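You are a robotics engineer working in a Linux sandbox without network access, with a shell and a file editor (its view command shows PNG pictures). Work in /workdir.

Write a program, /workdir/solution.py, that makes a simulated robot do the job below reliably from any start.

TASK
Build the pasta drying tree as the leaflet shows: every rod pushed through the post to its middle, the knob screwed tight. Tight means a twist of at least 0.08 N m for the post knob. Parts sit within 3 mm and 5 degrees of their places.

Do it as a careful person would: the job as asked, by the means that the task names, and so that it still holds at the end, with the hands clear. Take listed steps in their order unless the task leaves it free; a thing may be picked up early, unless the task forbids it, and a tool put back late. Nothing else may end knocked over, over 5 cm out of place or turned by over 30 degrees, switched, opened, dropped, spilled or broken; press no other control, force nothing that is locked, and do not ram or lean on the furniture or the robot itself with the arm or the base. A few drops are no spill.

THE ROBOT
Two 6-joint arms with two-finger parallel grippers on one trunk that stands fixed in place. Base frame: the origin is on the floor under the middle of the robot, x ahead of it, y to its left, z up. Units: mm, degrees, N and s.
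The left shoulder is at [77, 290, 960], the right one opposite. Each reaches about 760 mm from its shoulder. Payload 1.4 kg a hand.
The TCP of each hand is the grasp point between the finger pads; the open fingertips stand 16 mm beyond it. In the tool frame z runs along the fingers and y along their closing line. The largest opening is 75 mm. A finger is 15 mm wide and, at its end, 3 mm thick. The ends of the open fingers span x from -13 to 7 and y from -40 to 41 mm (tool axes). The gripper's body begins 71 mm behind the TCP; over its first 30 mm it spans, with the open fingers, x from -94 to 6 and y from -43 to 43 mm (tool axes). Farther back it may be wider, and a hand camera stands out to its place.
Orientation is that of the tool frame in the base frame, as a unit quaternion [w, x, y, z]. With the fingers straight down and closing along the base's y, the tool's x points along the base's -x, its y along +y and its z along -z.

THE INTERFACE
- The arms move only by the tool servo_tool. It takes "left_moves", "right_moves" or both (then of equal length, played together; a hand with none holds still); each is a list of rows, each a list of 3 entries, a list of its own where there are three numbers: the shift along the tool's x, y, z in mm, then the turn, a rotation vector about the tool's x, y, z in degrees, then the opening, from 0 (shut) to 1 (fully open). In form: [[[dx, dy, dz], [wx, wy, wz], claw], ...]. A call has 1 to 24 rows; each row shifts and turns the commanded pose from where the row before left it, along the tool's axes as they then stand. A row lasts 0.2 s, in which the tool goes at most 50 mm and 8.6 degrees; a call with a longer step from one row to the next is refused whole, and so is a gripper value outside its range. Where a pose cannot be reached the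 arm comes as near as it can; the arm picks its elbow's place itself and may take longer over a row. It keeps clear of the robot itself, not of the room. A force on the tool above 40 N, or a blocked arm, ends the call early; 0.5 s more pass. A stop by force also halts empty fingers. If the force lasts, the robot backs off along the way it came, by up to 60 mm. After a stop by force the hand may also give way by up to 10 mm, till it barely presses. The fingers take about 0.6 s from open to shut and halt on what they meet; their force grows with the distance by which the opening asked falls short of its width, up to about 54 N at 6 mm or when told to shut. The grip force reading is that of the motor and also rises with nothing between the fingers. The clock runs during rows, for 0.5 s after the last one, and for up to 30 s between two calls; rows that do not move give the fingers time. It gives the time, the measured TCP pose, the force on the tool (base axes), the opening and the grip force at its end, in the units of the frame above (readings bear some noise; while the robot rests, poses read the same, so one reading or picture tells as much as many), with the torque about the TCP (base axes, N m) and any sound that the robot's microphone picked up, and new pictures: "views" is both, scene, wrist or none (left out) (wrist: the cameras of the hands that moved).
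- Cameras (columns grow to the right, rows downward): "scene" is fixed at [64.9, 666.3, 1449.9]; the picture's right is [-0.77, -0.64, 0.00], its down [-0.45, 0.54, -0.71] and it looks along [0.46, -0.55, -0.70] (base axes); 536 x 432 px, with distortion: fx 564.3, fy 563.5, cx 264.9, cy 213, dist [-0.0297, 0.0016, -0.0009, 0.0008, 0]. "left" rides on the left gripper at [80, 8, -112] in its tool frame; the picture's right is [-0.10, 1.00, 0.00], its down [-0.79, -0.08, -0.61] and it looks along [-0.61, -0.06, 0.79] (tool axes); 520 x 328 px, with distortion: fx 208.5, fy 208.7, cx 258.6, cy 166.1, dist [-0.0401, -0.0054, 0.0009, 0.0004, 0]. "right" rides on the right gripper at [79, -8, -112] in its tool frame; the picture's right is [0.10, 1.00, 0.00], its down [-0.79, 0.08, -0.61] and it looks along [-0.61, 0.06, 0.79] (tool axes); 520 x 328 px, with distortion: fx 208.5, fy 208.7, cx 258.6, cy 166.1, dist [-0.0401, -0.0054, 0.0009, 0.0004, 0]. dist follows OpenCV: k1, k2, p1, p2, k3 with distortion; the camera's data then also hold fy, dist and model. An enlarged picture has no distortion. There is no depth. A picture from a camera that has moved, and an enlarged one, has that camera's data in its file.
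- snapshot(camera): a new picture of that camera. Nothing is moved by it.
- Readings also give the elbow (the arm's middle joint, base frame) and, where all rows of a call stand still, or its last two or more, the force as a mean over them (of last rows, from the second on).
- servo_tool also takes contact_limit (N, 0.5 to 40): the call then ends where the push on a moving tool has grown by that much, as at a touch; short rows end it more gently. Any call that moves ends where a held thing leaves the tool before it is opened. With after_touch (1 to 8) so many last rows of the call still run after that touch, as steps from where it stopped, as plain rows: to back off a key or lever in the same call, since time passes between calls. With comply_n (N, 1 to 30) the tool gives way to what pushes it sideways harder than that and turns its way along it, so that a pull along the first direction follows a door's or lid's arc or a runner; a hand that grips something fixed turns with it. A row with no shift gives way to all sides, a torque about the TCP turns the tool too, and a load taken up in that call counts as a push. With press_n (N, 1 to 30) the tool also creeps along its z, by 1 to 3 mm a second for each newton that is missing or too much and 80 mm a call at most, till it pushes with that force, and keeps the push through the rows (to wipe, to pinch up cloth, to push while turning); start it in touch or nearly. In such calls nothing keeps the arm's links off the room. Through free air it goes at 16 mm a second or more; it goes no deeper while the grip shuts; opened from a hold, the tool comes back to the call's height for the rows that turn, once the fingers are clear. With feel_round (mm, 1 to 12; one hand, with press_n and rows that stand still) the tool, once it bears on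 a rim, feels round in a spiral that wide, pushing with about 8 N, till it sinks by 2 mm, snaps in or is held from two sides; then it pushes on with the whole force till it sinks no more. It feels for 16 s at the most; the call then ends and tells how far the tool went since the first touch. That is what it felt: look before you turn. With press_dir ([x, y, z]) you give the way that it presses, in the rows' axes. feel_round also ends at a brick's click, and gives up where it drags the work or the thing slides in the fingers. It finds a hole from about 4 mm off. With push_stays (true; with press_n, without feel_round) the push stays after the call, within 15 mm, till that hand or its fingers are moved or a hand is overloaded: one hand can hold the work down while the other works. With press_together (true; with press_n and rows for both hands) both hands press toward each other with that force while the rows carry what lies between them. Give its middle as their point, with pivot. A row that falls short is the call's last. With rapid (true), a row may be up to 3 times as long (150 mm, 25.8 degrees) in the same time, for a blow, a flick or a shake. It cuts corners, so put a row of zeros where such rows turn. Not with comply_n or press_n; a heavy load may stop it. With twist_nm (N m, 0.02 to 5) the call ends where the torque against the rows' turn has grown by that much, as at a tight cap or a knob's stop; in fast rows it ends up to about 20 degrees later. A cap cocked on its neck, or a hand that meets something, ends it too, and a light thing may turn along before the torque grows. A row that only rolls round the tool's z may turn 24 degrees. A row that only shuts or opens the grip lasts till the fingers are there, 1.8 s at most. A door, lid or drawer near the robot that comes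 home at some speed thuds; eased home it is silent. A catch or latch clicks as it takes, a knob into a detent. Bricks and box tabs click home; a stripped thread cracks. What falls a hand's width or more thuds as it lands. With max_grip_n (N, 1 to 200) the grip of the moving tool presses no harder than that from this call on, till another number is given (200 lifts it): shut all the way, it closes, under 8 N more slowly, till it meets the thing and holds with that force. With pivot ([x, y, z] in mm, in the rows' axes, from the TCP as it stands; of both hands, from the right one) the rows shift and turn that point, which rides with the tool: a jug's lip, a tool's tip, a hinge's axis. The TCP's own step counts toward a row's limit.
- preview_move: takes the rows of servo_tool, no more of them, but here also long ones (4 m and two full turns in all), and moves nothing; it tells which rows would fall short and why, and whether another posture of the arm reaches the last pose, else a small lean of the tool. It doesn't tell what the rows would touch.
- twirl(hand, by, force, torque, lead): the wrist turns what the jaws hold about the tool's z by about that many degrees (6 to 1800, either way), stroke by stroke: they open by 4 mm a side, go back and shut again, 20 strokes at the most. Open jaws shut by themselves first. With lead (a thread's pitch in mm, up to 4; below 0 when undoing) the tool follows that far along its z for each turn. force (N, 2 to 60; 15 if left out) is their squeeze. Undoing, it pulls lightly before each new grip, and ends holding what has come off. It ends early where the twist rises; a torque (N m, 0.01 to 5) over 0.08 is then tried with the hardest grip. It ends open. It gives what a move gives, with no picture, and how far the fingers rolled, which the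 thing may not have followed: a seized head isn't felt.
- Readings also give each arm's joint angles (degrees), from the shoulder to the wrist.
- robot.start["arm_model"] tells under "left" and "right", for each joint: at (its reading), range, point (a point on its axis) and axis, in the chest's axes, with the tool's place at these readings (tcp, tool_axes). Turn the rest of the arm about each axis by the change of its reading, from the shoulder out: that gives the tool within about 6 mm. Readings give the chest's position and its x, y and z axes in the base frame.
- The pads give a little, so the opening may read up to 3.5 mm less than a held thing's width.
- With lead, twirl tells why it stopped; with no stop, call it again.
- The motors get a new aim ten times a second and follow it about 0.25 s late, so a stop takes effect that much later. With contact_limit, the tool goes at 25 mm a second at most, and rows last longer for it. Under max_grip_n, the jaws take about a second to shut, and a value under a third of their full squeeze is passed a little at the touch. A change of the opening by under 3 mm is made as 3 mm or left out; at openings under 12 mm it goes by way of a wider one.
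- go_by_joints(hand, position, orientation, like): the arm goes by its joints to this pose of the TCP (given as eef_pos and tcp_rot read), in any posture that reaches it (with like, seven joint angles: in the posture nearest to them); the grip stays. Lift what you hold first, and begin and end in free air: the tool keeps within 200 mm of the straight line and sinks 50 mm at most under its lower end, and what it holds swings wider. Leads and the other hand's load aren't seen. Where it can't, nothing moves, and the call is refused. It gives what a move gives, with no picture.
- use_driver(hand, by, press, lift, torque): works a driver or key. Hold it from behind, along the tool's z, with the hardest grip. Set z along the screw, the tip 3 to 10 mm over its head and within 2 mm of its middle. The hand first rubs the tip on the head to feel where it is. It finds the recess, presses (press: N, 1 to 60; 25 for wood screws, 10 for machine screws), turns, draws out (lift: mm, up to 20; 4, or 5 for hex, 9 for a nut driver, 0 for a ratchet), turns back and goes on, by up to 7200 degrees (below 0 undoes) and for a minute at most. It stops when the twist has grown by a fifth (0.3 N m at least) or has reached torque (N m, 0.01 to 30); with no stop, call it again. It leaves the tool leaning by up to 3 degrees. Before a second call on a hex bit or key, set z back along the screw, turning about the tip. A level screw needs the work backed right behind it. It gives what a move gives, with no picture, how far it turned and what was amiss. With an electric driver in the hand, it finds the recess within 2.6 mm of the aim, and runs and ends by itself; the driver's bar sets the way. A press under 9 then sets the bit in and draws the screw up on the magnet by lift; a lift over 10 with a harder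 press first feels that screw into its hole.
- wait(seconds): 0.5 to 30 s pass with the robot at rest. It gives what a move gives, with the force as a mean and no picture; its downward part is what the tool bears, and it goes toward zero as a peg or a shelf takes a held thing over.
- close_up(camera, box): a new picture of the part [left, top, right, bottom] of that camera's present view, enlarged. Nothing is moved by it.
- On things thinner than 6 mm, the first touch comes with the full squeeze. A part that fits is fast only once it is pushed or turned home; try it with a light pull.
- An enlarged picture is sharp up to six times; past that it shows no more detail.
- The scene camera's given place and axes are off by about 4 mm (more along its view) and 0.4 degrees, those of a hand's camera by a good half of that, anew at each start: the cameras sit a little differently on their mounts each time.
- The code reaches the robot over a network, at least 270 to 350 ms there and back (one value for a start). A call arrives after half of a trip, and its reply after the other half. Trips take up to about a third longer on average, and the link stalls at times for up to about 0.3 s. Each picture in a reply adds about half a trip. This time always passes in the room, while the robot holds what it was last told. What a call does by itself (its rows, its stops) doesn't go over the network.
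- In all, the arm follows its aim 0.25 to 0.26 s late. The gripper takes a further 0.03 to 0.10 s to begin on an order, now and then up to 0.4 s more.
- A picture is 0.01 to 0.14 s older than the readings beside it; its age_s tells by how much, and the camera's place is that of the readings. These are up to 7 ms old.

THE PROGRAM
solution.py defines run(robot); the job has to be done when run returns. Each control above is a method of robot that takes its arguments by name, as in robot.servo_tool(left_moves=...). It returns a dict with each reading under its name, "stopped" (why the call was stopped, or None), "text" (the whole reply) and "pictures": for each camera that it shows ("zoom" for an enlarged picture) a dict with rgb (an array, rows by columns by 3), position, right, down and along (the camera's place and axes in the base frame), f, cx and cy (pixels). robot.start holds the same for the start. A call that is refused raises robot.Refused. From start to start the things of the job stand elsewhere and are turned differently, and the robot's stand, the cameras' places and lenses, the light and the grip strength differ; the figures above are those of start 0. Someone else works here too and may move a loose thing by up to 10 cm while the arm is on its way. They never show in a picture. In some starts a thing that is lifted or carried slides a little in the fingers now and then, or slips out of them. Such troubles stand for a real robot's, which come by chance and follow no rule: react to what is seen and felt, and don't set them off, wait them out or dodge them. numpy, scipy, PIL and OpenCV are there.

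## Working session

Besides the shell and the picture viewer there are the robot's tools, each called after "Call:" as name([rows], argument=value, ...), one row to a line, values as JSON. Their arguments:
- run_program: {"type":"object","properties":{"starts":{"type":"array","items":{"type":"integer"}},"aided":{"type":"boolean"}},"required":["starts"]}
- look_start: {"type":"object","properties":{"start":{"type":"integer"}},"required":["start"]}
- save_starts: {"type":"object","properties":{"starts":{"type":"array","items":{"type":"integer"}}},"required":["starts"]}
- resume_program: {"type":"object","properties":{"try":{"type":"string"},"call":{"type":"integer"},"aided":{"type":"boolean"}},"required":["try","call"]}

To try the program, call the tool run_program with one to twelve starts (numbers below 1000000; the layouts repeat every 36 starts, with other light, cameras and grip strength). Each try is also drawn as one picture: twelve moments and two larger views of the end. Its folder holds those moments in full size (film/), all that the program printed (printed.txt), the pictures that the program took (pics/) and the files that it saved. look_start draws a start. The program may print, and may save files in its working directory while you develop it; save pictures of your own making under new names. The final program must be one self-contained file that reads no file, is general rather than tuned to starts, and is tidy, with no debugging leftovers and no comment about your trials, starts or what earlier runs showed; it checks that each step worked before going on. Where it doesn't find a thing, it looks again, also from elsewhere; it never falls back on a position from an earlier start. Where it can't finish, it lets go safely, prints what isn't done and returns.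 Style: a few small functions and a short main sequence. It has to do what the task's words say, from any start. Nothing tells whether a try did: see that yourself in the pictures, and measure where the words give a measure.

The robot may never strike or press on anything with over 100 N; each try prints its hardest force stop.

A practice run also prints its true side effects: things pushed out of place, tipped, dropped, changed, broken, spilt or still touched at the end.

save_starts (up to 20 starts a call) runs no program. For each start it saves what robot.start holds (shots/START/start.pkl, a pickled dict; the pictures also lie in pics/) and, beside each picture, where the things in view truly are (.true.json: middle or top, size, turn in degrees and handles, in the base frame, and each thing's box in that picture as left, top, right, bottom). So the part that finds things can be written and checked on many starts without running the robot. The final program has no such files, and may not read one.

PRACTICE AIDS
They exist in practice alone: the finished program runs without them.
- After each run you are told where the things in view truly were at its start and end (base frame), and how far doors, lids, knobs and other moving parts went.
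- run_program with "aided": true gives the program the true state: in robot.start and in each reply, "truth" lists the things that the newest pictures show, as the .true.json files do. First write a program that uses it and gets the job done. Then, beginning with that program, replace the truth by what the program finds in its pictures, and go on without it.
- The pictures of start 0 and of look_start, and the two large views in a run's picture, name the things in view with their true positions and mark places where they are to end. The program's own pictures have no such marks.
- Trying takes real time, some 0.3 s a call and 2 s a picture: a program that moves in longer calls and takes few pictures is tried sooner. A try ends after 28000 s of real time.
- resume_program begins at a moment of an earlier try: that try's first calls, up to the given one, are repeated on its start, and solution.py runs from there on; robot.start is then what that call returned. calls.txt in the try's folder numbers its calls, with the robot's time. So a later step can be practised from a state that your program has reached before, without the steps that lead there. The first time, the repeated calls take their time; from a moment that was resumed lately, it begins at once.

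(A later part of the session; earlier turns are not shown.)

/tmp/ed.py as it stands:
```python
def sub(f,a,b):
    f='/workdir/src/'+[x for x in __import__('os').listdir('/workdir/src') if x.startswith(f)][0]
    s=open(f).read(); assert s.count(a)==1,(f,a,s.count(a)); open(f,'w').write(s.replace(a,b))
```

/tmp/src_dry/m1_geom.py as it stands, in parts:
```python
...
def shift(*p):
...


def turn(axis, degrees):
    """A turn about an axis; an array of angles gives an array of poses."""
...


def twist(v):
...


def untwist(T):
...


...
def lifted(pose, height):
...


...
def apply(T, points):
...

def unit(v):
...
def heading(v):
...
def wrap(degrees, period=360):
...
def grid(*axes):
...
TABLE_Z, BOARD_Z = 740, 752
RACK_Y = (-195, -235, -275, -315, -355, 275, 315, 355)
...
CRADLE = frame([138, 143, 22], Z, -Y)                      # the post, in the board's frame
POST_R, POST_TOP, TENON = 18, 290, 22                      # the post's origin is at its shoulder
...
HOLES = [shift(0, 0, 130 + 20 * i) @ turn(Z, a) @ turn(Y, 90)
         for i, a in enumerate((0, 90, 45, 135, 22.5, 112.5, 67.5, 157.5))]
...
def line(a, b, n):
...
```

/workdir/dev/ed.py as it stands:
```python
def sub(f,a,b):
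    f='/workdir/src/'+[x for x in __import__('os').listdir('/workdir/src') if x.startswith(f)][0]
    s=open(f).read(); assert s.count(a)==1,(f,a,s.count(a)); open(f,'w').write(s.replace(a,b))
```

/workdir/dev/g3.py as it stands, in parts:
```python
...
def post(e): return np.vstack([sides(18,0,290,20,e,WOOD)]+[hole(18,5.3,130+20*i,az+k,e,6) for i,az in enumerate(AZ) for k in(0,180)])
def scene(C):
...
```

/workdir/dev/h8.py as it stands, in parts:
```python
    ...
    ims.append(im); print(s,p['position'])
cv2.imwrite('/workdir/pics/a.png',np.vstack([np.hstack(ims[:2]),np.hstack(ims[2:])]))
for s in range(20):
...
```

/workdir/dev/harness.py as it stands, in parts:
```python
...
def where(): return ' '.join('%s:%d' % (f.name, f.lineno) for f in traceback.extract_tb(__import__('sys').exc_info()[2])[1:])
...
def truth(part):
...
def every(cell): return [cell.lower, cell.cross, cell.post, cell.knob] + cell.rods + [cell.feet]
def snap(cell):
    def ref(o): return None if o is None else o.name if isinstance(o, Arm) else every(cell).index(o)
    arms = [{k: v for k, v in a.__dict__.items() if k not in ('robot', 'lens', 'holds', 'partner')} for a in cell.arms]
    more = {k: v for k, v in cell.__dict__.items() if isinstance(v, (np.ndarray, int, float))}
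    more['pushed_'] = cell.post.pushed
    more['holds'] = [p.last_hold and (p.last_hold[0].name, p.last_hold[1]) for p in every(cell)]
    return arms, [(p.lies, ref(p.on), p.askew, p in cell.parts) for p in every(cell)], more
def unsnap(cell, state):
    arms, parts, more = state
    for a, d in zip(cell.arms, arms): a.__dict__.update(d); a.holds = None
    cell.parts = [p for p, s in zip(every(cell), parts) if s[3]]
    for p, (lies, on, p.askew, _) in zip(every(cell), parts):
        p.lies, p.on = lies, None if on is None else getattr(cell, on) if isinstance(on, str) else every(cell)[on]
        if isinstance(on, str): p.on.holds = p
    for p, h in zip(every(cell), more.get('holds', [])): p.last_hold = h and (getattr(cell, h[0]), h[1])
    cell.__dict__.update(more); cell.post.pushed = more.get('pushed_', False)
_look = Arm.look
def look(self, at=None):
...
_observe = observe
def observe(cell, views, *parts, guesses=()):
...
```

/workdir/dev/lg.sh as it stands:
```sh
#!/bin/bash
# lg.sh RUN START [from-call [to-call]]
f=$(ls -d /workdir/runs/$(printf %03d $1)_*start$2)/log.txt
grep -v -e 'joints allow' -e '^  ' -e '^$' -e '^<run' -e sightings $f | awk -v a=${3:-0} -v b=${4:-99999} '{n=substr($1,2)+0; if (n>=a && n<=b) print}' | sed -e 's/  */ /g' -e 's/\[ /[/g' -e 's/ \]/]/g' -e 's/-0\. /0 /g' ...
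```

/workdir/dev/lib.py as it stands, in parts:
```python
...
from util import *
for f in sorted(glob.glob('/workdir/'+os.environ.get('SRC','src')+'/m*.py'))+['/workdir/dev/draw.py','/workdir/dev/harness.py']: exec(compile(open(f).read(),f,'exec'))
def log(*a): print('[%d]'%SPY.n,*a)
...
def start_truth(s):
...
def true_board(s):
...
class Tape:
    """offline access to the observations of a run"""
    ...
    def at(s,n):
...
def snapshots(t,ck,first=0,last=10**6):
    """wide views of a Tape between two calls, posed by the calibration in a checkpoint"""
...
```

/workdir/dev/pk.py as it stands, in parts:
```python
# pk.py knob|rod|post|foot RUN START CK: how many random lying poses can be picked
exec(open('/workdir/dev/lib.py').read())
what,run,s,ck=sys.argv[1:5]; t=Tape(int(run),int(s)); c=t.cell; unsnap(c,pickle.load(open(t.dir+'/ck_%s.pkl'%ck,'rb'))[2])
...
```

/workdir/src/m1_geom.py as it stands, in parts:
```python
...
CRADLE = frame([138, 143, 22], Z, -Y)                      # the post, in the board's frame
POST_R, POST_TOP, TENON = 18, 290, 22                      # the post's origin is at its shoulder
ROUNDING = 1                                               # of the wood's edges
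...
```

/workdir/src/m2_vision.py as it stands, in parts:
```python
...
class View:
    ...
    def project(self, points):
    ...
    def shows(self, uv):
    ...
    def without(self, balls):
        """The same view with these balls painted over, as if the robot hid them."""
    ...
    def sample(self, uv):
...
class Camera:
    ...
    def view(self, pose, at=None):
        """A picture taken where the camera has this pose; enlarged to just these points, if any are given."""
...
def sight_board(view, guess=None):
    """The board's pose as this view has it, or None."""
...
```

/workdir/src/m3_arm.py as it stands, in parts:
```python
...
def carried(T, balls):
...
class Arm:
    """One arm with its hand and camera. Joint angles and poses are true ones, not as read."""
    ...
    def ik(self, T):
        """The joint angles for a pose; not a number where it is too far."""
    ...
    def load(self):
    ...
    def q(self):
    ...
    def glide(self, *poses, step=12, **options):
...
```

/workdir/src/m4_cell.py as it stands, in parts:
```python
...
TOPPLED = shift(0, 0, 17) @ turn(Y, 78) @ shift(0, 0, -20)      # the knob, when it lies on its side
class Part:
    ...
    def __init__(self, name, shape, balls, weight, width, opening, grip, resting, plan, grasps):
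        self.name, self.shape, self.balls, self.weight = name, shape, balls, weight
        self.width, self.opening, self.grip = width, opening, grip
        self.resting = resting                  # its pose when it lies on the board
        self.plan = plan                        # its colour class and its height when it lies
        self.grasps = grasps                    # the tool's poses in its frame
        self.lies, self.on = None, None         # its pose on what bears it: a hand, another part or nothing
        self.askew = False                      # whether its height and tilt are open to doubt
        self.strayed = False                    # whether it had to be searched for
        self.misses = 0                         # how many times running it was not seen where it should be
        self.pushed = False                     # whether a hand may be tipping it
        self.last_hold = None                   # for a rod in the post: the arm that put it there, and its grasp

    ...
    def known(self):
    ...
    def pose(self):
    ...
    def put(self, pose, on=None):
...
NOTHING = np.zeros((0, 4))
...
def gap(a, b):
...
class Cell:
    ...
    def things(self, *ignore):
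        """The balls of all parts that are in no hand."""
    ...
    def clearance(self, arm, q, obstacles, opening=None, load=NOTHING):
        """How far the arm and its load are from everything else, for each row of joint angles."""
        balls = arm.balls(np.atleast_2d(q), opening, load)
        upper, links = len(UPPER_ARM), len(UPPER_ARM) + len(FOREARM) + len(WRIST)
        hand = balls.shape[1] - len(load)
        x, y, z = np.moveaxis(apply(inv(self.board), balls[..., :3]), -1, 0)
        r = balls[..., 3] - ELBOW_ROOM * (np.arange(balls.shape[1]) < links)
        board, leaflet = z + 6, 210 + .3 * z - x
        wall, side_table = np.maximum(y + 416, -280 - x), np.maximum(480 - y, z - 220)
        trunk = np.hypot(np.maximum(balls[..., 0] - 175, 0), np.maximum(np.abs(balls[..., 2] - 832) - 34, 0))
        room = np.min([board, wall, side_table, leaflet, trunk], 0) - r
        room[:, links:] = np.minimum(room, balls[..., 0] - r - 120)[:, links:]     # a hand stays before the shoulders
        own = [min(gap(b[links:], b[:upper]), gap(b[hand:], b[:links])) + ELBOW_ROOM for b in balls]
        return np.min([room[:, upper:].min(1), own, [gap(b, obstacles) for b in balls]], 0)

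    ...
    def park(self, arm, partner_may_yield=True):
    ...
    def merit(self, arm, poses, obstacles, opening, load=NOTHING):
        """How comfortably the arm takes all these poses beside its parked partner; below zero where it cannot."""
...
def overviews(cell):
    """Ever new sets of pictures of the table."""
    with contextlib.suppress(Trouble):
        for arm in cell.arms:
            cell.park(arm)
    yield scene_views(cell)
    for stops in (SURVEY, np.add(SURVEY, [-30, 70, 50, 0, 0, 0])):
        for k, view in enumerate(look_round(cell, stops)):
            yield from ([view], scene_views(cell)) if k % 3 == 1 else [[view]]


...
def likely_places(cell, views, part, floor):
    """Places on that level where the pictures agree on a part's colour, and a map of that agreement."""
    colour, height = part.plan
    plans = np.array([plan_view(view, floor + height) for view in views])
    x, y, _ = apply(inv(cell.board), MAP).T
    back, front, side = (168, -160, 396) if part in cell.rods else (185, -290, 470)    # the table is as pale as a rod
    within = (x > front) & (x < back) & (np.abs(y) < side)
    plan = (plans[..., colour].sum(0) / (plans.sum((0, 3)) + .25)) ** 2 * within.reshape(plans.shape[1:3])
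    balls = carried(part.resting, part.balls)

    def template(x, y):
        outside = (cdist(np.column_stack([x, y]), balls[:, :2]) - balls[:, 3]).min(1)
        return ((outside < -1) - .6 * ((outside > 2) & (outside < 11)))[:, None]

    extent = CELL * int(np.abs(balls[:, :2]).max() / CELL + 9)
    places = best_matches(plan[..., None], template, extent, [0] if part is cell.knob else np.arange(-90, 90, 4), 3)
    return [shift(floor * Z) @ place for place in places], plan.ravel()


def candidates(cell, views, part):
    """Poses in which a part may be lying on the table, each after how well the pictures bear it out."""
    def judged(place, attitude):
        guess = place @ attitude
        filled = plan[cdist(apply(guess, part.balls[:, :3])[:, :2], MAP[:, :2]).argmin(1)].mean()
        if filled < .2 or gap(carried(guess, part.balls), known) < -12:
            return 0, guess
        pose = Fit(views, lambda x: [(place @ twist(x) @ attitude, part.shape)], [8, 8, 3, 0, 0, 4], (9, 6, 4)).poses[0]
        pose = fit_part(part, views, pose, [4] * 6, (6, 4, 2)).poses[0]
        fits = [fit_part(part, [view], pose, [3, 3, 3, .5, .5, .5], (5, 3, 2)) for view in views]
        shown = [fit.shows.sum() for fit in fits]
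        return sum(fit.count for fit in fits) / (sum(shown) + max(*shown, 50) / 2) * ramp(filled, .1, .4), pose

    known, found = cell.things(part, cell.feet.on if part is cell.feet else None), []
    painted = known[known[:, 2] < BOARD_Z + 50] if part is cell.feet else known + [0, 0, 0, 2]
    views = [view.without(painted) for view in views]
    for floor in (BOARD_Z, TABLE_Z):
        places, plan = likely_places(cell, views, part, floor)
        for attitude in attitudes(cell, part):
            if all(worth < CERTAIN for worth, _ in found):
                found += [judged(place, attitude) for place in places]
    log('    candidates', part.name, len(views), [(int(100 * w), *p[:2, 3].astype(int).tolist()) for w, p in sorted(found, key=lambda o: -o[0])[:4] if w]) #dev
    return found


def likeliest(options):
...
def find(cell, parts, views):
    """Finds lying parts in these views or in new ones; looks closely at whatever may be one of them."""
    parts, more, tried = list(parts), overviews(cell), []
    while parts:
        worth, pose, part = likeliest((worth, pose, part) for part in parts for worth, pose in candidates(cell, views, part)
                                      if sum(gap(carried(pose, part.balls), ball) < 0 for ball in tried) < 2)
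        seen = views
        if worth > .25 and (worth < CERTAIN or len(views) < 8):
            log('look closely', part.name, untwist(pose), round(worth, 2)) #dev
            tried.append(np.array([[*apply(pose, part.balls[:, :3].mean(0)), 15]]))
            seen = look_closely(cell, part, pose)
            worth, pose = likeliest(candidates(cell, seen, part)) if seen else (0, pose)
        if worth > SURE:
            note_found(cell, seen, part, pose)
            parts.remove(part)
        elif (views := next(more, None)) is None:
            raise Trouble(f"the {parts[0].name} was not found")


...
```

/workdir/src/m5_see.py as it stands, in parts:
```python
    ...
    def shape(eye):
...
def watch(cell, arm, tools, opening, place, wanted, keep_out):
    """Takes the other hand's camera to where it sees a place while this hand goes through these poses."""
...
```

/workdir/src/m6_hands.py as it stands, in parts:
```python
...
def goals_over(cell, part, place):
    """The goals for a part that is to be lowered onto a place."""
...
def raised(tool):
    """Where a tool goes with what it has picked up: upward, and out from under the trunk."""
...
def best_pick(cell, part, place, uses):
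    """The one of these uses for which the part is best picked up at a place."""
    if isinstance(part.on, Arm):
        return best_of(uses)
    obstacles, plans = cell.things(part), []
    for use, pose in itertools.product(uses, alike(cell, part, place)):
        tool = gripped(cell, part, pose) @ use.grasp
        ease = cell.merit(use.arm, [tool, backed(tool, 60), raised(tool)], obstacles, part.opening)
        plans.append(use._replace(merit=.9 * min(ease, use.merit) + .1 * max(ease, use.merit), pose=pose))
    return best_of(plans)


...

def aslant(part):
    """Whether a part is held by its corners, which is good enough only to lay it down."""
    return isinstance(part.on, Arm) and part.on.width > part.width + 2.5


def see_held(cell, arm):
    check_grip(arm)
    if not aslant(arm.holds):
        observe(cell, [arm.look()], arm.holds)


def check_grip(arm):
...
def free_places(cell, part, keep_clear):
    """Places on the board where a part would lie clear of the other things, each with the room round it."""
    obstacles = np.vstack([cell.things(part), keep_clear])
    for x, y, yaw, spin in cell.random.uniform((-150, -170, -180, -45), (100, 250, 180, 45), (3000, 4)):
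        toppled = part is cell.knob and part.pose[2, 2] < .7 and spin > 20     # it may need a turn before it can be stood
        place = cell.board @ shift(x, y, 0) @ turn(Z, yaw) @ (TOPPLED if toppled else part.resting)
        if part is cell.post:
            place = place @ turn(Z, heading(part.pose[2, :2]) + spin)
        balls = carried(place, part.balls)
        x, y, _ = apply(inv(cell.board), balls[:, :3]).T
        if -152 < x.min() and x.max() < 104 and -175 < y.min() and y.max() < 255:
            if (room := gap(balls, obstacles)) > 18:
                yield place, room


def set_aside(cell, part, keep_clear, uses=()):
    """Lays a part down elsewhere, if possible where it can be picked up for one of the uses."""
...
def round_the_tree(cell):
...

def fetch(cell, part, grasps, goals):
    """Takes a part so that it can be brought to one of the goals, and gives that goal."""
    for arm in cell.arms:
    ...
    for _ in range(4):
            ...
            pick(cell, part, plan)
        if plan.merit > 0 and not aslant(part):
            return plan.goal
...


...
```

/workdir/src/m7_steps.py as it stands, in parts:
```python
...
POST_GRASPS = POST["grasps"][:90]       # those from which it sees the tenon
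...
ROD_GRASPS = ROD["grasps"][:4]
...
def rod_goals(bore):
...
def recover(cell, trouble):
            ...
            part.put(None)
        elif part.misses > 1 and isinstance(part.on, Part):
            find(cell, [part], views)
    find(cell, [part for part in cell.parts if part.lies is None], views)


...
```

```bash
cd /workdir; ls runs/041_start54/film | tail -3; python3 - <<'E'
import cv2,glob,numpy as np
ims=[]
for s in (42,48,54,39,51,44):
    f=sorted(glob.glob(f'/workdir/runs/041_start{s}/film/*.png'))
    f=[x for x in f if 'end' in x] or f
    im=cv2.imread(f[-1]); im=cv2.resize(im,(520,int(520*im.shape[0]/im.shape[1]))); cv2.putText(im,str(s),(5,25),0,.9,(0,0,255),2); ims.append(im[:420])
cv2.imwrite('/workdir/pics/a.png',np.vstack([np.hstack(ims[:3]),np.hstack(ims[3:])]))
E
dev/lg.sh 041 54 395 500 | cut -c1-200 | tail -n 32
```

```text
09_785s.png
10_873s.png
11_981s.pngls: cannot access '/workdir/runs/033_*start54': No such file or directory
grep: /log.txt: No such file or directory
```

View /workdir/pics/a.png

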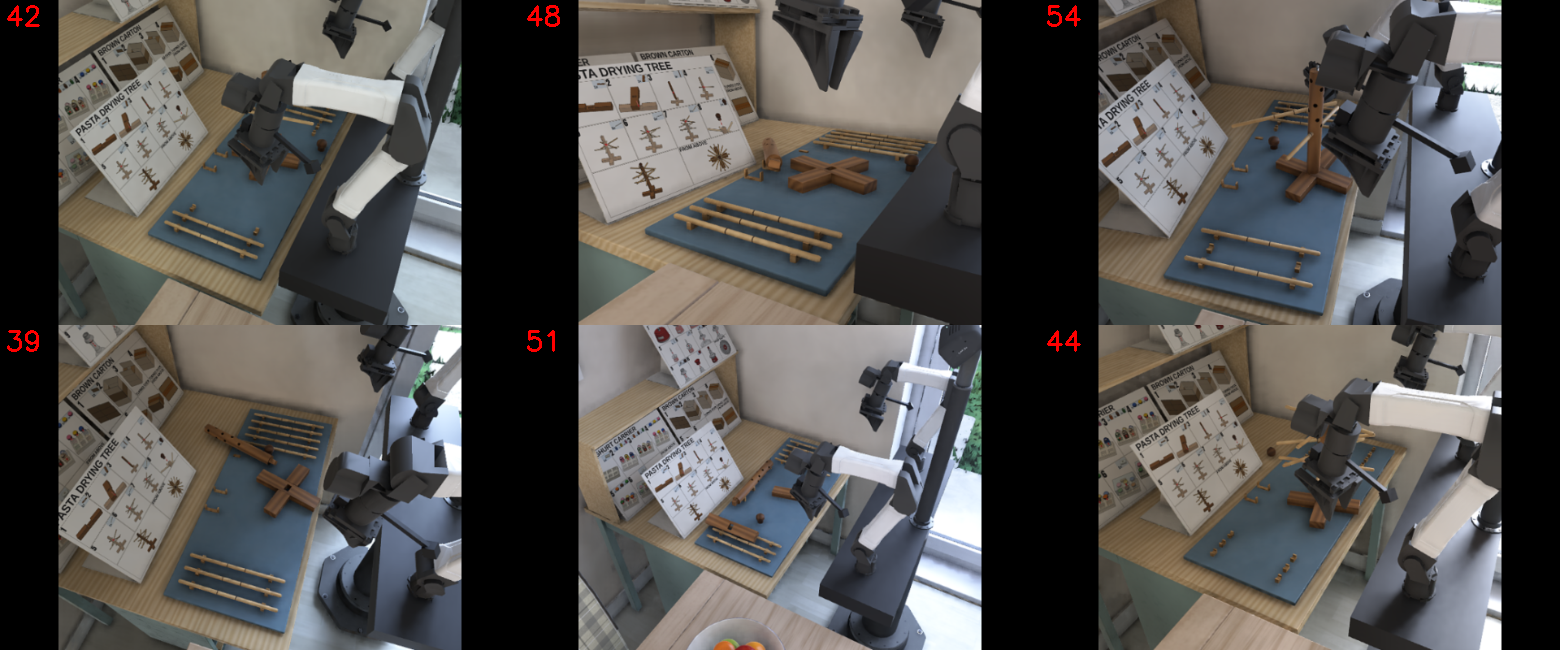

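```bash
cd /workdir; cat dev/lg.sh | head -8; awk -F'[][]' '$2>=440 && $2<=520' runs/041_start54/log.txt | grep -v "by readings\|fingers" | cut -c1-210 | tail -n 30
```

```text
#!/bin/bash
# lg.sh RUN START [from-call [to-call]]
f=$(ls -d /workdir/runs/$(printf %03d $1)_*start$2)/log.txt
grep -v -e 'joints allow' -e '^  ' -e '^$' -e '^<run' -e sightings $f | awk -v a=${3:-0} -v b=${4:-99999} '{n=substr($1,2)+0; if (n>=a && n<=b) print}' | sed -e 's/  */ /g' -e 's/\[ /[/g' -e 's/ \]/]/g' -e 's/-0\. /0 /g' -e 's/\. / /g' -e 's/\.\]/]/g' -e 's/-0\]/0]/g' | cut -c1-260
[455]       post true [409  26 917] y-105 t4 err [ 4. -1. -0.] | rod true [409  25 907] y-104 t70 err [ 4. -2.  0.]
[455]    offset -1.1 +- 0.18 lean 4.1 true -4.6
[459]   obs left [-0.2  0.1 -0.   0.  -0.1 -0. ] right [-0. -0.  0.  0. -0. -0.] post [ 0.4  1.1  0.5 -1.4 -0.9  0.3] rod [ 0.   0.   0.  -0.1  0.1 -0. ] 102/117 50/69 121/152 120/127 [184, 127, 184, 184, 184, 
[459]       post true [409  27 917] y-105 t4 err [ 4. -2.  0.] | rod true [409  25 907] y-104 t70 err [ 4. -1.  0.]
[459]    offset -0.4 +- 0.18 lean 4.2 true -5.6
[463]   obs left [ 1.2  0.8 -0.1  0.  -0.  -0. ] right [-0. -0. -0.  0. -0.  0.] post [-0.2 -0.6 -0.   0.  -0.  -0.2] rod [ 0.2  0.4 -0.1 -0.1 -0.9 -0. ] 117/137 39/65 134/165 139/147 [185, 132, 133, 137, 135, 
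[463]       post true [410  15 916] y-105 t0 err [ 4. -1.  0.] | rod true [410  15 905] y-104 t68 err [ 3. -2.  1.]
[463]    offset -0.5 +- 0.12 lean -0.0 true -0.0
[464] === checkpoint 6 call 464 t 785.1 real 995 cpu 183
[464] === STEP 6 fit rod 2
[464] choose [(15, 0), (15, 0), (30, 0), (25, 0), (10, -6), (10, -6), (24, -6), (20, -6), (11, 6), (11, 6), (16, 6), (11, 6), (7, -12), (7, -12), (23, -12), (19, -12), (2, 12), (2, 12), (7, 12), (3, 12), (-2, -
[464] fetch rod right 24.5 [ -6.8   0.   81.8 142.8   0.  109.6]
[474]   obs right [-0.2 -0.2 -3.4  0.  -0.1 -0. ] rod [ 0.5  0.2 -0.   0.  -0.  -0.3] 86/93 [58]
[474]       rod true [ 483 -189  765] y1 t0 err [ 3.  0. -0.]
[476]   obs right [-0.   0.1  0.  -0.   0.  -0. ] rod [-0.1 -1.3 -0.   0.  -0.  -0.2] 147/152 [101]
[476]       rod true [ 483 -189  765] y1 t0 err [ 3. -1. -0.]
[480]   obs right [ 0.  0. -0.  0. -0.  0.] rod [ 0.2  0.8 -0.7 -0.1 -0.4  0.2] 72/91 [44]
[480]       rod true [ 482 -188  815] y1 t0 err [ 3. -0.  2.]
[490]   obs right [ 0.5 -1.3 -0.9  0.   0.3  0.1] left [ 0.  -2.3 -1.  -0.2  0.4 -0.4] post [-0.6  0.6 -0.   0.  -0.   0.3] rod [ -7.9   0.2 -12.8   0.2   8.9   0.3] 135/158 13/64 144/179 30/144 [99, 101, 102, 
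[490] TROUBLE the rod is not where it was fit_rod:1973 thread_rod:1870 see:1611 observe:2343 observe:1334
[493] choose [(41, 0)]
[493] fetch rod right 31.1 [ -5.3   0.8  82.6 141.9   0.4 110.8]
[503]   obs right [ 0.1 -1.1 -1.   0.1  0.2  0.1] left [-0.6 -1.  -0.4 -0.3  0.3 -0.4] post [-0.4  0.5  0.   0.  -0.   0.5] rod [10.2  0.  -1.3 -0.1 -9.5 -0.2] 126/150 8/71 171/196 21/139 [109, 120, 116, 112, 1
[503] TROUBLE the rod is not where it was fit_rod:1973 thread_rod:1870 see:1611 observe:2343 observe:1334
[506] choose [(41, 0)]
[506] fetch rod right 31.1 [ -5.3   0.8  82.6 141.9   0.4 110.8]
[516]   obs right [ 0.6 -1.1 -0.9  0.1  0.2  0.1] left [ 0.8 -1.8 -1.  -0.4  0.1 -0.3] post [-0.6  0.6 -0.  -0.  -0.   0.2] rod [-0.6  0.2 -4.5  0.3  0.7  0.8] 124/152 7/62 158/180 9/66 [111, 112, 114, 97, 104,
[516] TROUBLE the rod is not where it was fit_rod:1973 thread_rod:1870 see:1611 observe:2343 observe:1334
[519] choose [(41, 0)]
[519] fetch rod right 31.1 [ -5.3   0.8  82.6 141.9   0.4 110.8]
```

```bash
cd /workdir; python3 - <<'E'
import pickle,cv2,numpy as np
f=open('/workdir/runs/041_start54/rec.pkl','rb'); prev=None
while True:
    try: r=pickle.load(f)
    except EOFError: break
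    if r[0]=='call' and 479<=r[1]<=492:
        T=[(t['centre'],t['yaw'],t['tilt']) for t in r[4].get('truth',[]) if t['name']=='drying rod' and t['centre'][2]>800 and abs(t['centre'][2]-905)>1]
        print(r[1],r[2],r[4].get('right_eef_pos'),r[4].get('right_width'),T[:1])
d='/workdir/runs/041_start54/'
cv2.imwrite('/workdir/pics/a.png',np.vstack([cv2.imread(d+'o0490_obs.jpg'),cv2.imread(d+'o0516_obs.jpg')]))
E
```

```text
479 servo_tool [401.6, -189.7, 819.1] 9.0 [([482.0, -188.0, 815.0], 1.0, 0)]
480 snapshot None None [([482.0, -188.0, 815.0], 1.0, 0)]
481 preview_move None None [([482.0, -188.0, 815.0], 1.0, 0)]
482 servo_tool [477.0, -56.8, 941.8] 8.7 [([549.0, -21.0, 926.0], 22.0, 28)]
483 go_by_joints [476.8, -56.6, 941.6] 8.7 [([549.0, -21.0, 925.0], 22.0, 28)]
484 servo_tool [427.1, -42.6, 942.9] 8.7 [([499.0, -6.0, 926.0], 22.0, 28)]
485 preview_move None None [([498.0, -5.0, 926.0], 22.0, 28)]
486 servo_tool [426.7, -42.5, 942.9] 8.7 [([498.0, -5.0, 926.0], 22.0, 28)]
487 go_by_joints [426.6, -42.4, 942.8] 8.7 [([498.0, -5.0, 926.0], 22.0, 28)]
488 snapshot None None [([498.0, -5.0, 926.0], 22.0, 28)]
489 snapshot None None [([498.0, -5.0, 926.0], 22.0, 28)]
490 close_up None None [([498.0, -5.0, 926.0], 22.0, 28)]
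491 servo_tool [477.6, -57.2, 943.0] 8.7 [([548.0, -18.0, 927.0], 22.0, 28)]
492 snapshot None None [([548.0, -18.0, 927.0], 22.0, 28)]
```

View /workdir/pics/a.png

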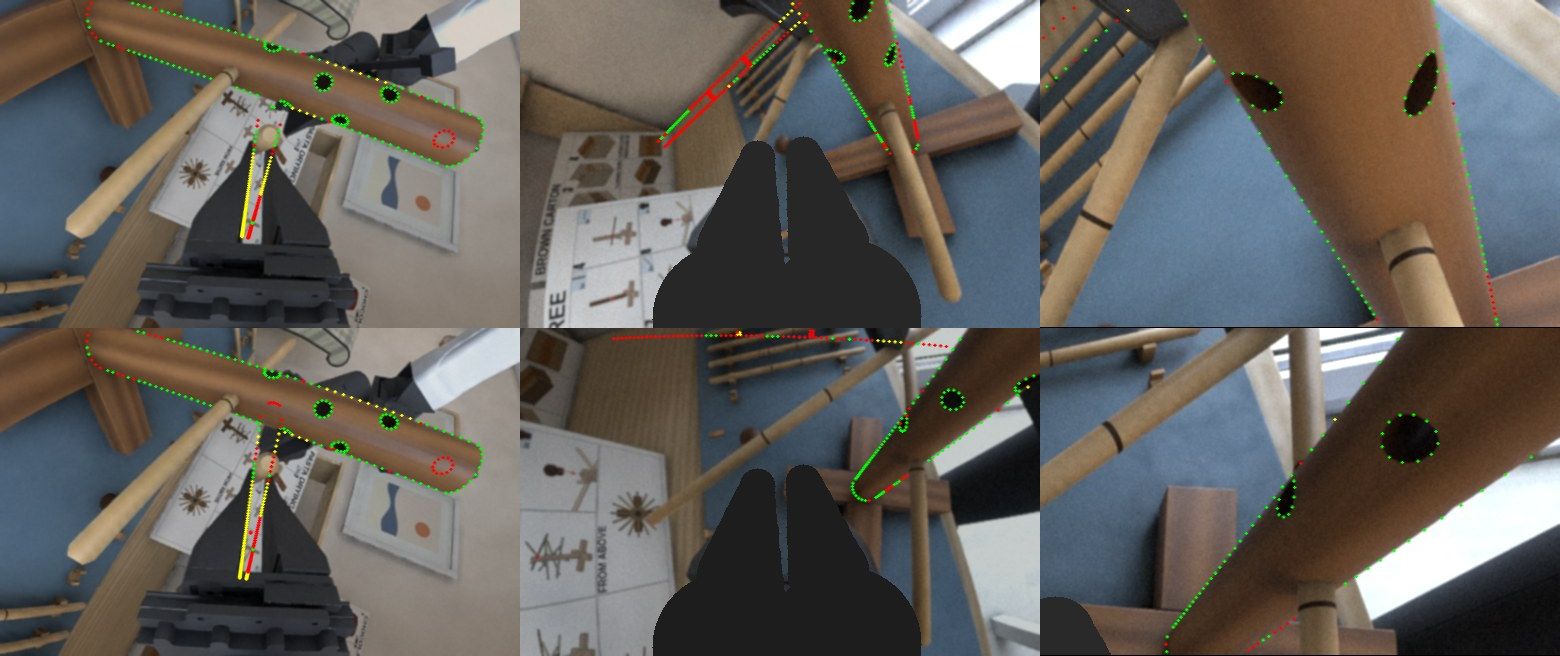

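```bash
cd /workdir; cat > dev/b2.py <<'E'
exec(open('/workdir/dev/lib.py').read())
t=Tape(41,44); c,views=snapshots(t,14,1250,1700)
xs,ys=np.arange(-200,300,.8),np.arange(-440,440,.8); G=np.stack(np.meshgrid(xs,ys,indexing='ij'),-1); P=np.dstack([G,0*G[...,0]+6])
S=[]
for v in views[:60]:
    f=sight_board(v,c.board) if 0 else None
    uv=v.project(apply(c.board,P.reshape(-1,3))).reshape(P.shape[:2]+(2,)); im=v.sample(uv); ray=unit(v.pose[:3,3]-apply(c.board,P.reshape(-1,3))).reshape(P.shape)
    d=norm(v.pose[:3,3]-apply(c.board,P.reshape(-1,3)),axis=1).reshape(P.shape[:2])
    w=(v.shows(uv)*(1-im[...,3])*(im[...,:3].mean(-1)>45)*ray[...,2]**8/d**3); S.append((w,im[...,:3]))
W=sum(w for w,_ in S)+1e-15; im=np.uint8(np.clip(sum(w[...,None]*i for w,i in S)/W[...,None]*1.4,0,255))[...,::-1].copy()
for x in range(-200,300,50): cv2.line(im,(0,int((x+200)/.8)),(12,int((x+200)/.8)),(0,0,255)); cv2.putText(im,str(x),(14,int((x+200)/.8)+4),0,.4,(0,0,255))
for y in range(-400,440,50): cv2.line(im,(int((y+440)/.8),0),(int((y+440)/.8),12),(0,0,255)); cv2.putText(im,str(y),(int((y+440)/.8)-12,24),0,.4,(0,0,255))
cv2.imwrite('/workdir/pics/a.png',im)
for s in range(0,20,2):
    b=true_board(s); print(s,[(t['name'][:12],apply(inv(b),t['centre']).round().tolist(),t['size'],t['yaw']) for t in start_truth(s) if 'leaflet' in t['name']][:1])
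E
python3 dev/b2.py | cut -c1-150
```

```text
0 []
2 []
4 []
6 [('drying tree ', [333.0, 152.0, 121.0], [420.0, 193.0, 265.0], -89.0)]
8 []
10 [('drying tree ', [330.0, 84.0, 121.0], [420.0, 193.0, 265.0], -89.0)]
12 []
14 [('drying tree ', [318.0, 217.0, 121.0], [420.0, 193.0, 265.0], -86.0)]
16 [('drying tree ', [335.0, 160.0, 121.0], [420.0, 193.0, 265.0], -82.0)]
18 []
```

View /workdir/pics/a.png

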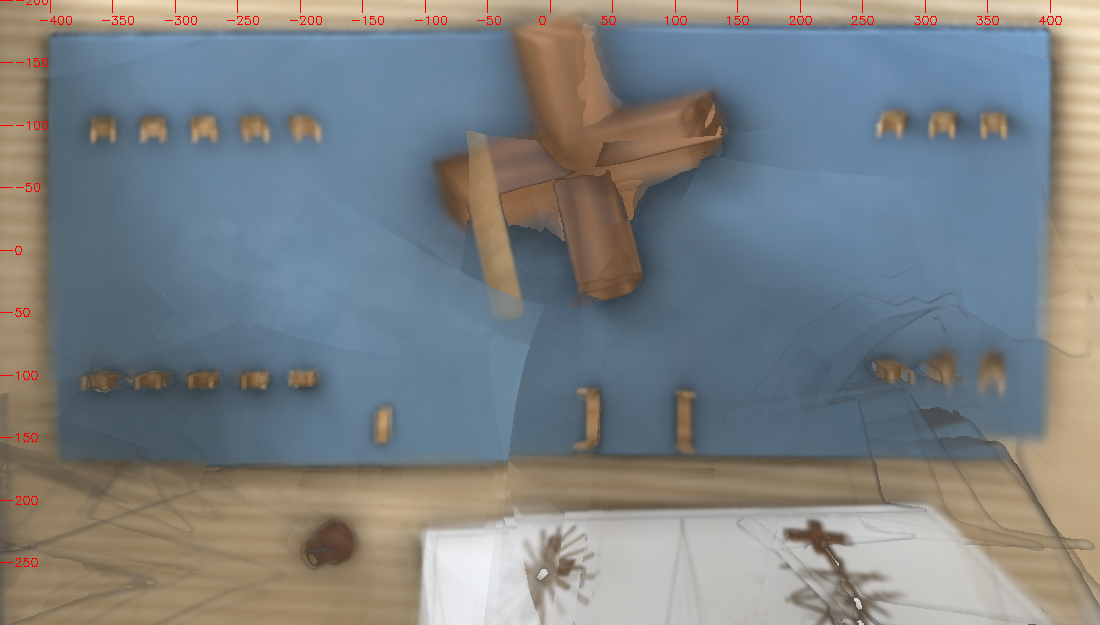

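```bash
cd /workdir; cp -r src old/src_041; cat > /tmp/e6.py <<'E'
exec(open('/workdir/dev/ed.py').read())
sub('m1','''POST_R, POST_TOP, TENON''','''PEGS = np.vstack([grid((-100, 100), np.add.outer(RACK_Y, (-6, 6)).ravel(), [9], [8]),
                  grid((120, 138, 156), (-135, 35, 108), [6], [8])])       # balls that fill rack and cradle
POST_R, POST_TOP, TENON''')
sub('m4','''        board, leaflet = z + 6, 210 + .3 * z - x
''','''        board, leaflet = z + 6, np.maximum(210 + .3 * z - x, np.minimum(-150 - y, 300 - x))
''')
sub('m4','''    back, front, side = (168, -160, 396) if part in cell.rods else (185, -290, 470)    # the table is as pale as a rod
    within = (x > front) & (x < back) & (np.abs(y) < side)
    plan = (plans[..., colour].sum(0) / (plans.sum((0, 3)) + .25)) ** 2 * within.reshape(plans.shape[1:3])
''','''    within = (x > -290) & (x < np.where(y < -150, 290, 205)) & (np.abs(y) < 470)
    plan = np.float32(plans[..., colour].sum(0) / (plans.sum((0, 3)) + .25)) ** 2
    if part in cell.rods:       # the table is as pale as a rod, but wider
        plan = cv2.morphologyEx(plan, cv2.MORPH_TOPHAT, np.ones((7, 7)))
        within = (np.abs(x) < 165) & (np.abs(y) < 395)
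    plan *= within.reshape(plan.shape)
''')
sub('m4','''    painted = known[known[:, 2] < BOARD_Z + 50] if part is cell.feet else known + [0, 0, 0, 2]
    views = [view.without(painted) for view in views]
    for floor in (BOARD_Z, TABLE_Z):
''','''    high, thin = known[:, 2] > BOARD_Z + 50, known[:, 3] < 8
    painted = known if part in cell.rods else known[~high & ~thin] if part is cell.feet else known[high | ~thin]
    views = [view.without(painted + [0, 0, 0, 2]) for view in views]
    for floor in (BOARD_Z, TABLE_Z, BOARD_Z + 16):
''')
sub('m4','if worth > .25 and (worth','if worth > .2 and (worth')
sub('m4','''        self.last_hold = None  ''','''        self.taken = None                       # how it lay in the hand when it was picked up
        self.last_hold = None  ''')
sub('m6','''    obstacles, plans = cell.things(part), []
    for use, pose in''','''    obstacles, plans = np.vstack([cell.things(part), carried(cell.board, PEGS) if part.strayed else NOTHING]), []
    for use, pose in''')
sub('m6','''def aslant(part):
    """Whether a part is held by its corners, which is good enough only to lay it down."""
    return isinstance(part.on, Arm) and part.on.width > part.width + 2.5
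''','''def ill_held(part):
    """Whether a part is held by its corners or cannot be made out, which is good enough only to lay it down."""
    return isinstance(part.on, Arm) and (part.on.width > part.width + 2.5 or part.misses > 2)
''')
sub('m6','if not aslant(arm.holds)','if not ill_held(arm.holds)')
sub('m6','''    check_grip(arm)
    arm.way_out = raised(arm.tool)
''','''    check_grip(arm)
    part.taken, arm.way_out = part.lies, raised(arm.tool)
''')
sub('m6','''        place = cell.board @ shift(x, y, 0) @ turn(Z, yaw) @ (TOPPLED if toppled else part.resting)
        if part is cell.post:
            place = place @ turn(Z, heading(part.pose[2, :2]) + spin)
        balls = carried(place, part.balls)
        x, y, _ = apply(inv(cell.board), balls[:, :3]).T
        if -152 < x.min() and x.max() < 104 and -175 < y.min() and y.max() < 255:
            if (room := gap(balls, obstacles)) > 18:
                yield place, room
''','''        place = shift(x, y, 0) @ turn(Z, yaw) @ (TOPPLED if toppled else part.resting)
        x, y, _ = apply(place, part.balls[:, :3]).T
        fits = -152 < x.min() and x.max() < 104 and -175 < y.min() and y.max() < 255
        if part is cell.post:
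            if not fits and abs(yaw) < 10:
                place, fits = CRADLE if yaw > 0 else CRADLE @ shift(0, 0, POST_TOP) @ turn(X, 180), True
            place = place @ turn(Z, spin - wrap(heading(part.pose[2, :2]), 180))
        if fits and (room := gap(carried(cell.board @ place, part.balls), obstacles)) > 18 - 14 * (part is cell.post):
            yield cell.board @ place, room
''')
sub('m6','''def fetch(cell, part, grasps, goals):''','''def swung(part, angle):
    """How a held part lies when it has swung that far between the fingers."""
    return shift(0, 0, 7) @ turn(Y, angle) @ shift(0, 0, -7) @ part.lies


def see_swung(cell, part):
    """Finds out with the other hand's camera how far a held part has swung."""
    arm, guesses = part.on, [swung(part, angle) for angle in range(-96, 97, 8)]
    fan = np.vstack([carried(arm.tool @ lies, part.balls) for lies in guesses[::2]])
    watch(cell, arm, [], 0, apply(arm.tool, [-20, 0, 30]), [arm.tool[:3, 1], -arm.tool[:3, 1]], fan)
    observe(cell, [arm.look(), arm.partner.look()], part, guesses=[{part: lies} for lies in guesses])


def swing_back(cell, part):
    """Stands the drooping end of a held part on the board and lowers the hand, which swings the part back."""
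    def way(place):
        tool = place @ inv(swung(part, -angle))
        tools = [shift(apply(place, tip) - apply(tool @ lies, tip)) @ tool for lies in stages]
        return [lifted(tools[0], 40), *tools]

    arm, angle = part.on, untwist(part.lies @ inv(part.taken))[4]
    if abs(angle) < 14 or part is cell.knob:
        return
    log('swing back', part.name, round(angle)) #dev
    tip = part.balls[apply(part.lies, part.balls[:, :3])[:, 2].argmax(), :3]
    stages = [swung(part, a) for a in np.linspace(0, np.copysign(2.5, angle) - angle, 6)]
    ways = [way(place) for place, _ in itertools.islice(free_places(cell, part, NOTHING), 80)]
    merit, tools, *_ = likeliest((cell.merit(arm, tools, cell.things(), 0), tools) for tools in ways)
    if merit > 0:
        cell.park(arm.partner)
        cell.travel(arm, tools[0])
        arm.glide(*tools[1:], step=6)
        part.lies, arm.way_out = stages[-1], raised(arm.tool)
        arm.glide(arm.way_out)
        see_held(cell, arm)


def fetch(cell, part, grasps, goals):''')
sub('m6','''    for arm in cell.arms:
        if arm.holds and arm.holds is not part:
            set_aside(cell, arm.holds, round_the_tree(cell))
''','''    for arm in cell.arms:
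        if arm.holds:
            swing_back(cell, arm.holds)
        if arm.holds and arm.holds is not part:
            set_aside(cell, arm.holds, round_the_tree(cell))
''')
sub('m6','if plan.merit > 0 and not aslant(part)','if plan.merit > 0 and not ill_held(part)')
sub('m7','''        elif part.misses > 1 and isinstance(part.on, Part):
''','''        elif isinstance(part.on, Arm) and not ill_held(part):
            see_swung(cell, part)
        elif part.misses > 1 and isinstance(part.on, Part):
''')
E
python3 /tmp/e6.py
python3 - <<'E'
s=open('/workdir/dev/harness.py').read()
s=s.replace("    more['pushed_'] = cell.post.pushed\n","    more['pushed_'] = cell.post.pushed; more['extra_'] = [(p.taken, p.strayed, p.misses) for p in every(cell)]; more['scene_'] = cell.scene.first.pose\n")
s=s.replace("    cell.__dict__.update(more);","    for p, e in zip(every(cell), more.get('extra_', [])): p.taken, p.strayed, p.misses = e\n    cell.scene.first.pose = more.get('scene_', cell.scene.first.pose)\n    cell.__dict__.update(more);")
open('/workdir/dev/harness.py','w').write(s)
E
cat > dev/b3.py <<'E'
exec(open('/workdir/dev/lib.py').read())
def show(*a): pass
t=Tape(41,54); c,views,parts,g=t.at(490); rod=parts[1]; rod.taken=rod.lies
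_observe(c,views[:2],rod,guesses=[{rod:swung(rod,a)} for a in range(-96,97,8)]); print(untwist(rod.lies@inv(rod.taken)),truth(rod))
import time
def travel(arm,pose): print('travel',untwist(pose),c.clearance(arm,arm.ik(pose),c.things(),load=arm.load))
c.travel=travel; c.park=lambda a:None; Arm.glide=lambda s,*p,**k:print([q[:3,3].round() for q in p]); see_held=lambda *a:None
swing_back(c,rod)
for s,n in ((48,253),(39,415),(42,931)):
    t=Tape(41,s); k=max(k for k in t.obs if k<=n); c,_,parts,_=t.at(k); p=parts[-1]
    L=[l for l in open(t.dir+'/log.txt') if l.startswith('[%d] found'%n)][0]; p.put(twist(np.array(L.split('[')[2].split(']')[0].split(),float))); p.strayed=True
    for a in c.arms: a.base=a.usual_base
    def pick(cell,part,plan): print('  pick',plan.arm.name,round(plan.merit),untwist(plan.pose@plan.grasp)); part.put(plan.pose,None)
    def put_down(cell,part,place): print('  put',untwist(place)); part.put(place)
    t0=time.time()
    try:
        if p is c.post: g=fetch(c,p,POST_GRASPS,goals_over(c,p,c.feet.pose@shift(0,0,12)@turn(Z,90)))
        else: g=fetch(c,p,ROD_GRASPS,rod_goals(c.post.pose@HOLES[2]))
    except Trouble as e: print(e)
    print(s,time.time()-t0)
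E
python3 dev/b3.py 2>&1 | cut -c1-250
```

```text
[490]   obs right [-0.1 -0.7  1.7  0.   0.1  0. ] left [ 1.8 -0.2  0.3 -0.   0.1  0. ] rod [ 4.7  0.2  2.4 -1.6 40.8 -1. ] 114/114 55/70 [-31, -15, -11, -11, -5, -15, -14, -31, -42, -32, -41, -36, -35, -31, -29, -20]
[ 4.7  0.2  2.4 -1.6 40.8 -1. ] true [498  -5 926] y22 t28 err [0. 1. 4.]
[490] swing back rod 41
[226] fetch post right -11.9 [   5.7   -5.1   70.3 -119.4   45.8   88.3]
the post cannot be moved
48 6.288630247116089
[273] fetch post left -85.9 [  2.   -7.1  71.1 -99.7  75.1  66. ]
the post cannot be moved
39 8.194861888885498
[909] fetch rod right -7.2 [ -7.    0.   80.  127.3   0.  127.3]
the rod cannot be moved
42 1.8665425777435303
```

```bash
cd /workdir; ls; ls src dev; wc -l src/*; cat dev/b3.py; cat dev/mk.sh
```

```text
dev
old
pics
runs
shots
solution.py
src
start0
survey.py
dev:
b1.py
b2.py
b3.py
base0.py
bench.py
c1.py
cal.py
cal5.pkl
d1.py
draw.py
dry.py
e1.py
e10.py
e11.py
e12.py
e13.py
e14.py
e15.py
e16.py
e17.py
e18.py
e19.py
e2.py
e20.py
e3.py
e4.py
e5.py
e6.py
e7.py
e8.py
e9.py
ed.py
f1.py
f2.py
f3.py
g1.py
g2.py
g3.py
g4.py
g5.py
h1.py
h2.py
h3.py
h4.py
h5.py
h6.py
h7.py
h8.py
h9.py
harness.py
jumps.py
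kin.py
kn.py
lg.sh
lib.py
meas.py
mk.sh
offs.py
offs2.py
p1.py
pk.py
plot.py
rod1.py
see.py
srch.py
t1.py
t10.py
t11.py
t12.py
t13.py
t14.py
t15.py
t16.py
t17.py
t18.py
t19.py
t2.py
t20.py
t21.py
t22.py
t23.py
t24.py
t25.py
t26.py
t27.py
t3.py
t4.py
t5.py
t6.py
t7.py
t8.py
t9.py
util.py
vis0.py
x1.py

src:
m1_geom.py
m2_vision.py
m3_arm.py
m4_cell.py
m5_see.py
m6_hands.py
m7_steps.py
   299 src/m1_geom.py
   253 src/m2_vision.py
   242 src/m3_arm.py
   424 src/m4_cell.py
   165 src/m5_see.py
   338 src/m6_hands.py
   593 src/m7_steps.py
  2314 total
exec(open('/workdir/dev/lib.py').read())
def show(*a): pass
t=Tape(41,54); c,views,parts,g=t.at(490); rod=parts[1]; rod.taken=rod.lies
_observe(c,views[:2],rod,guesses=[{rod:swung(rod,a)} for a in range(-96,97,8)]); print(untwist(rod.lies@inv(rod.taken)),truth(rod))
import time
def travel(arm,pose): print('travel',untwist(pose),c.clearance(arm,arm.ik(pose),c.things(),load=arm.load))
c.travel=travel; c.park=lambda a:None; Arm.glide=lambda s,*p,**k:print([q[:3,3].round() for q in p]); see_held=lambda *a:None
swing_back(c,rod)
for s,n in ((48,253),(39,415),(42,931)):
    t=Tape(41,s); k=max(k for k in t.obs if k<=n); c,_,parts,_=t.at(k); p=parts[-1]
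    L=[l for l in open(t.dir+'/log.txt') if l.startswith('[%d] found'%n)][0]; p.put(twist(np.array(L.split('[')[2].split(']')[0].split(),float))); p.strayed=True
    for a in c.arms: a.base=a.usual_base
    def pick(cell,part,plan): print('  pick',plan.arm.name,round(plan.merit),untwist(plan.pose@plan.grasp)); part.put(plan.pose,None)
    def put_down(cell,part,place): print('  put',untwist(place)); part.put(place)
    t0=time.time()
    try:
        if p is c.post: g=fetch(c,p,POST_GRASPS,goals_over(c,p,c.feet.pose@shift(0,0,12)@turn(Z,90)))
        else: g=fetch(c,p,ROD_GRASPS,rod_goals(c.post.pose@HOLES[2]))
    except Trouble as e: print(e)
    print(s,time.time()-t0)
#!/bin/bash
# mk.sh 'resume=..., last=...' [experiment.py] : sources + harness -> solution.py
cd /workdir; cat src/m*.py dev/draw.py dev/harness.py > solution.py
if [ -n "$2" ]; then cat dev/$2 >> solution.py; else printf '@guarded\ndef run(robot): go(robot, %s)\n' "$1" >> solution.py; fi
python3 -c "import ast;ast.parse(open('solution.py').read())" && wc -l solution.py
```

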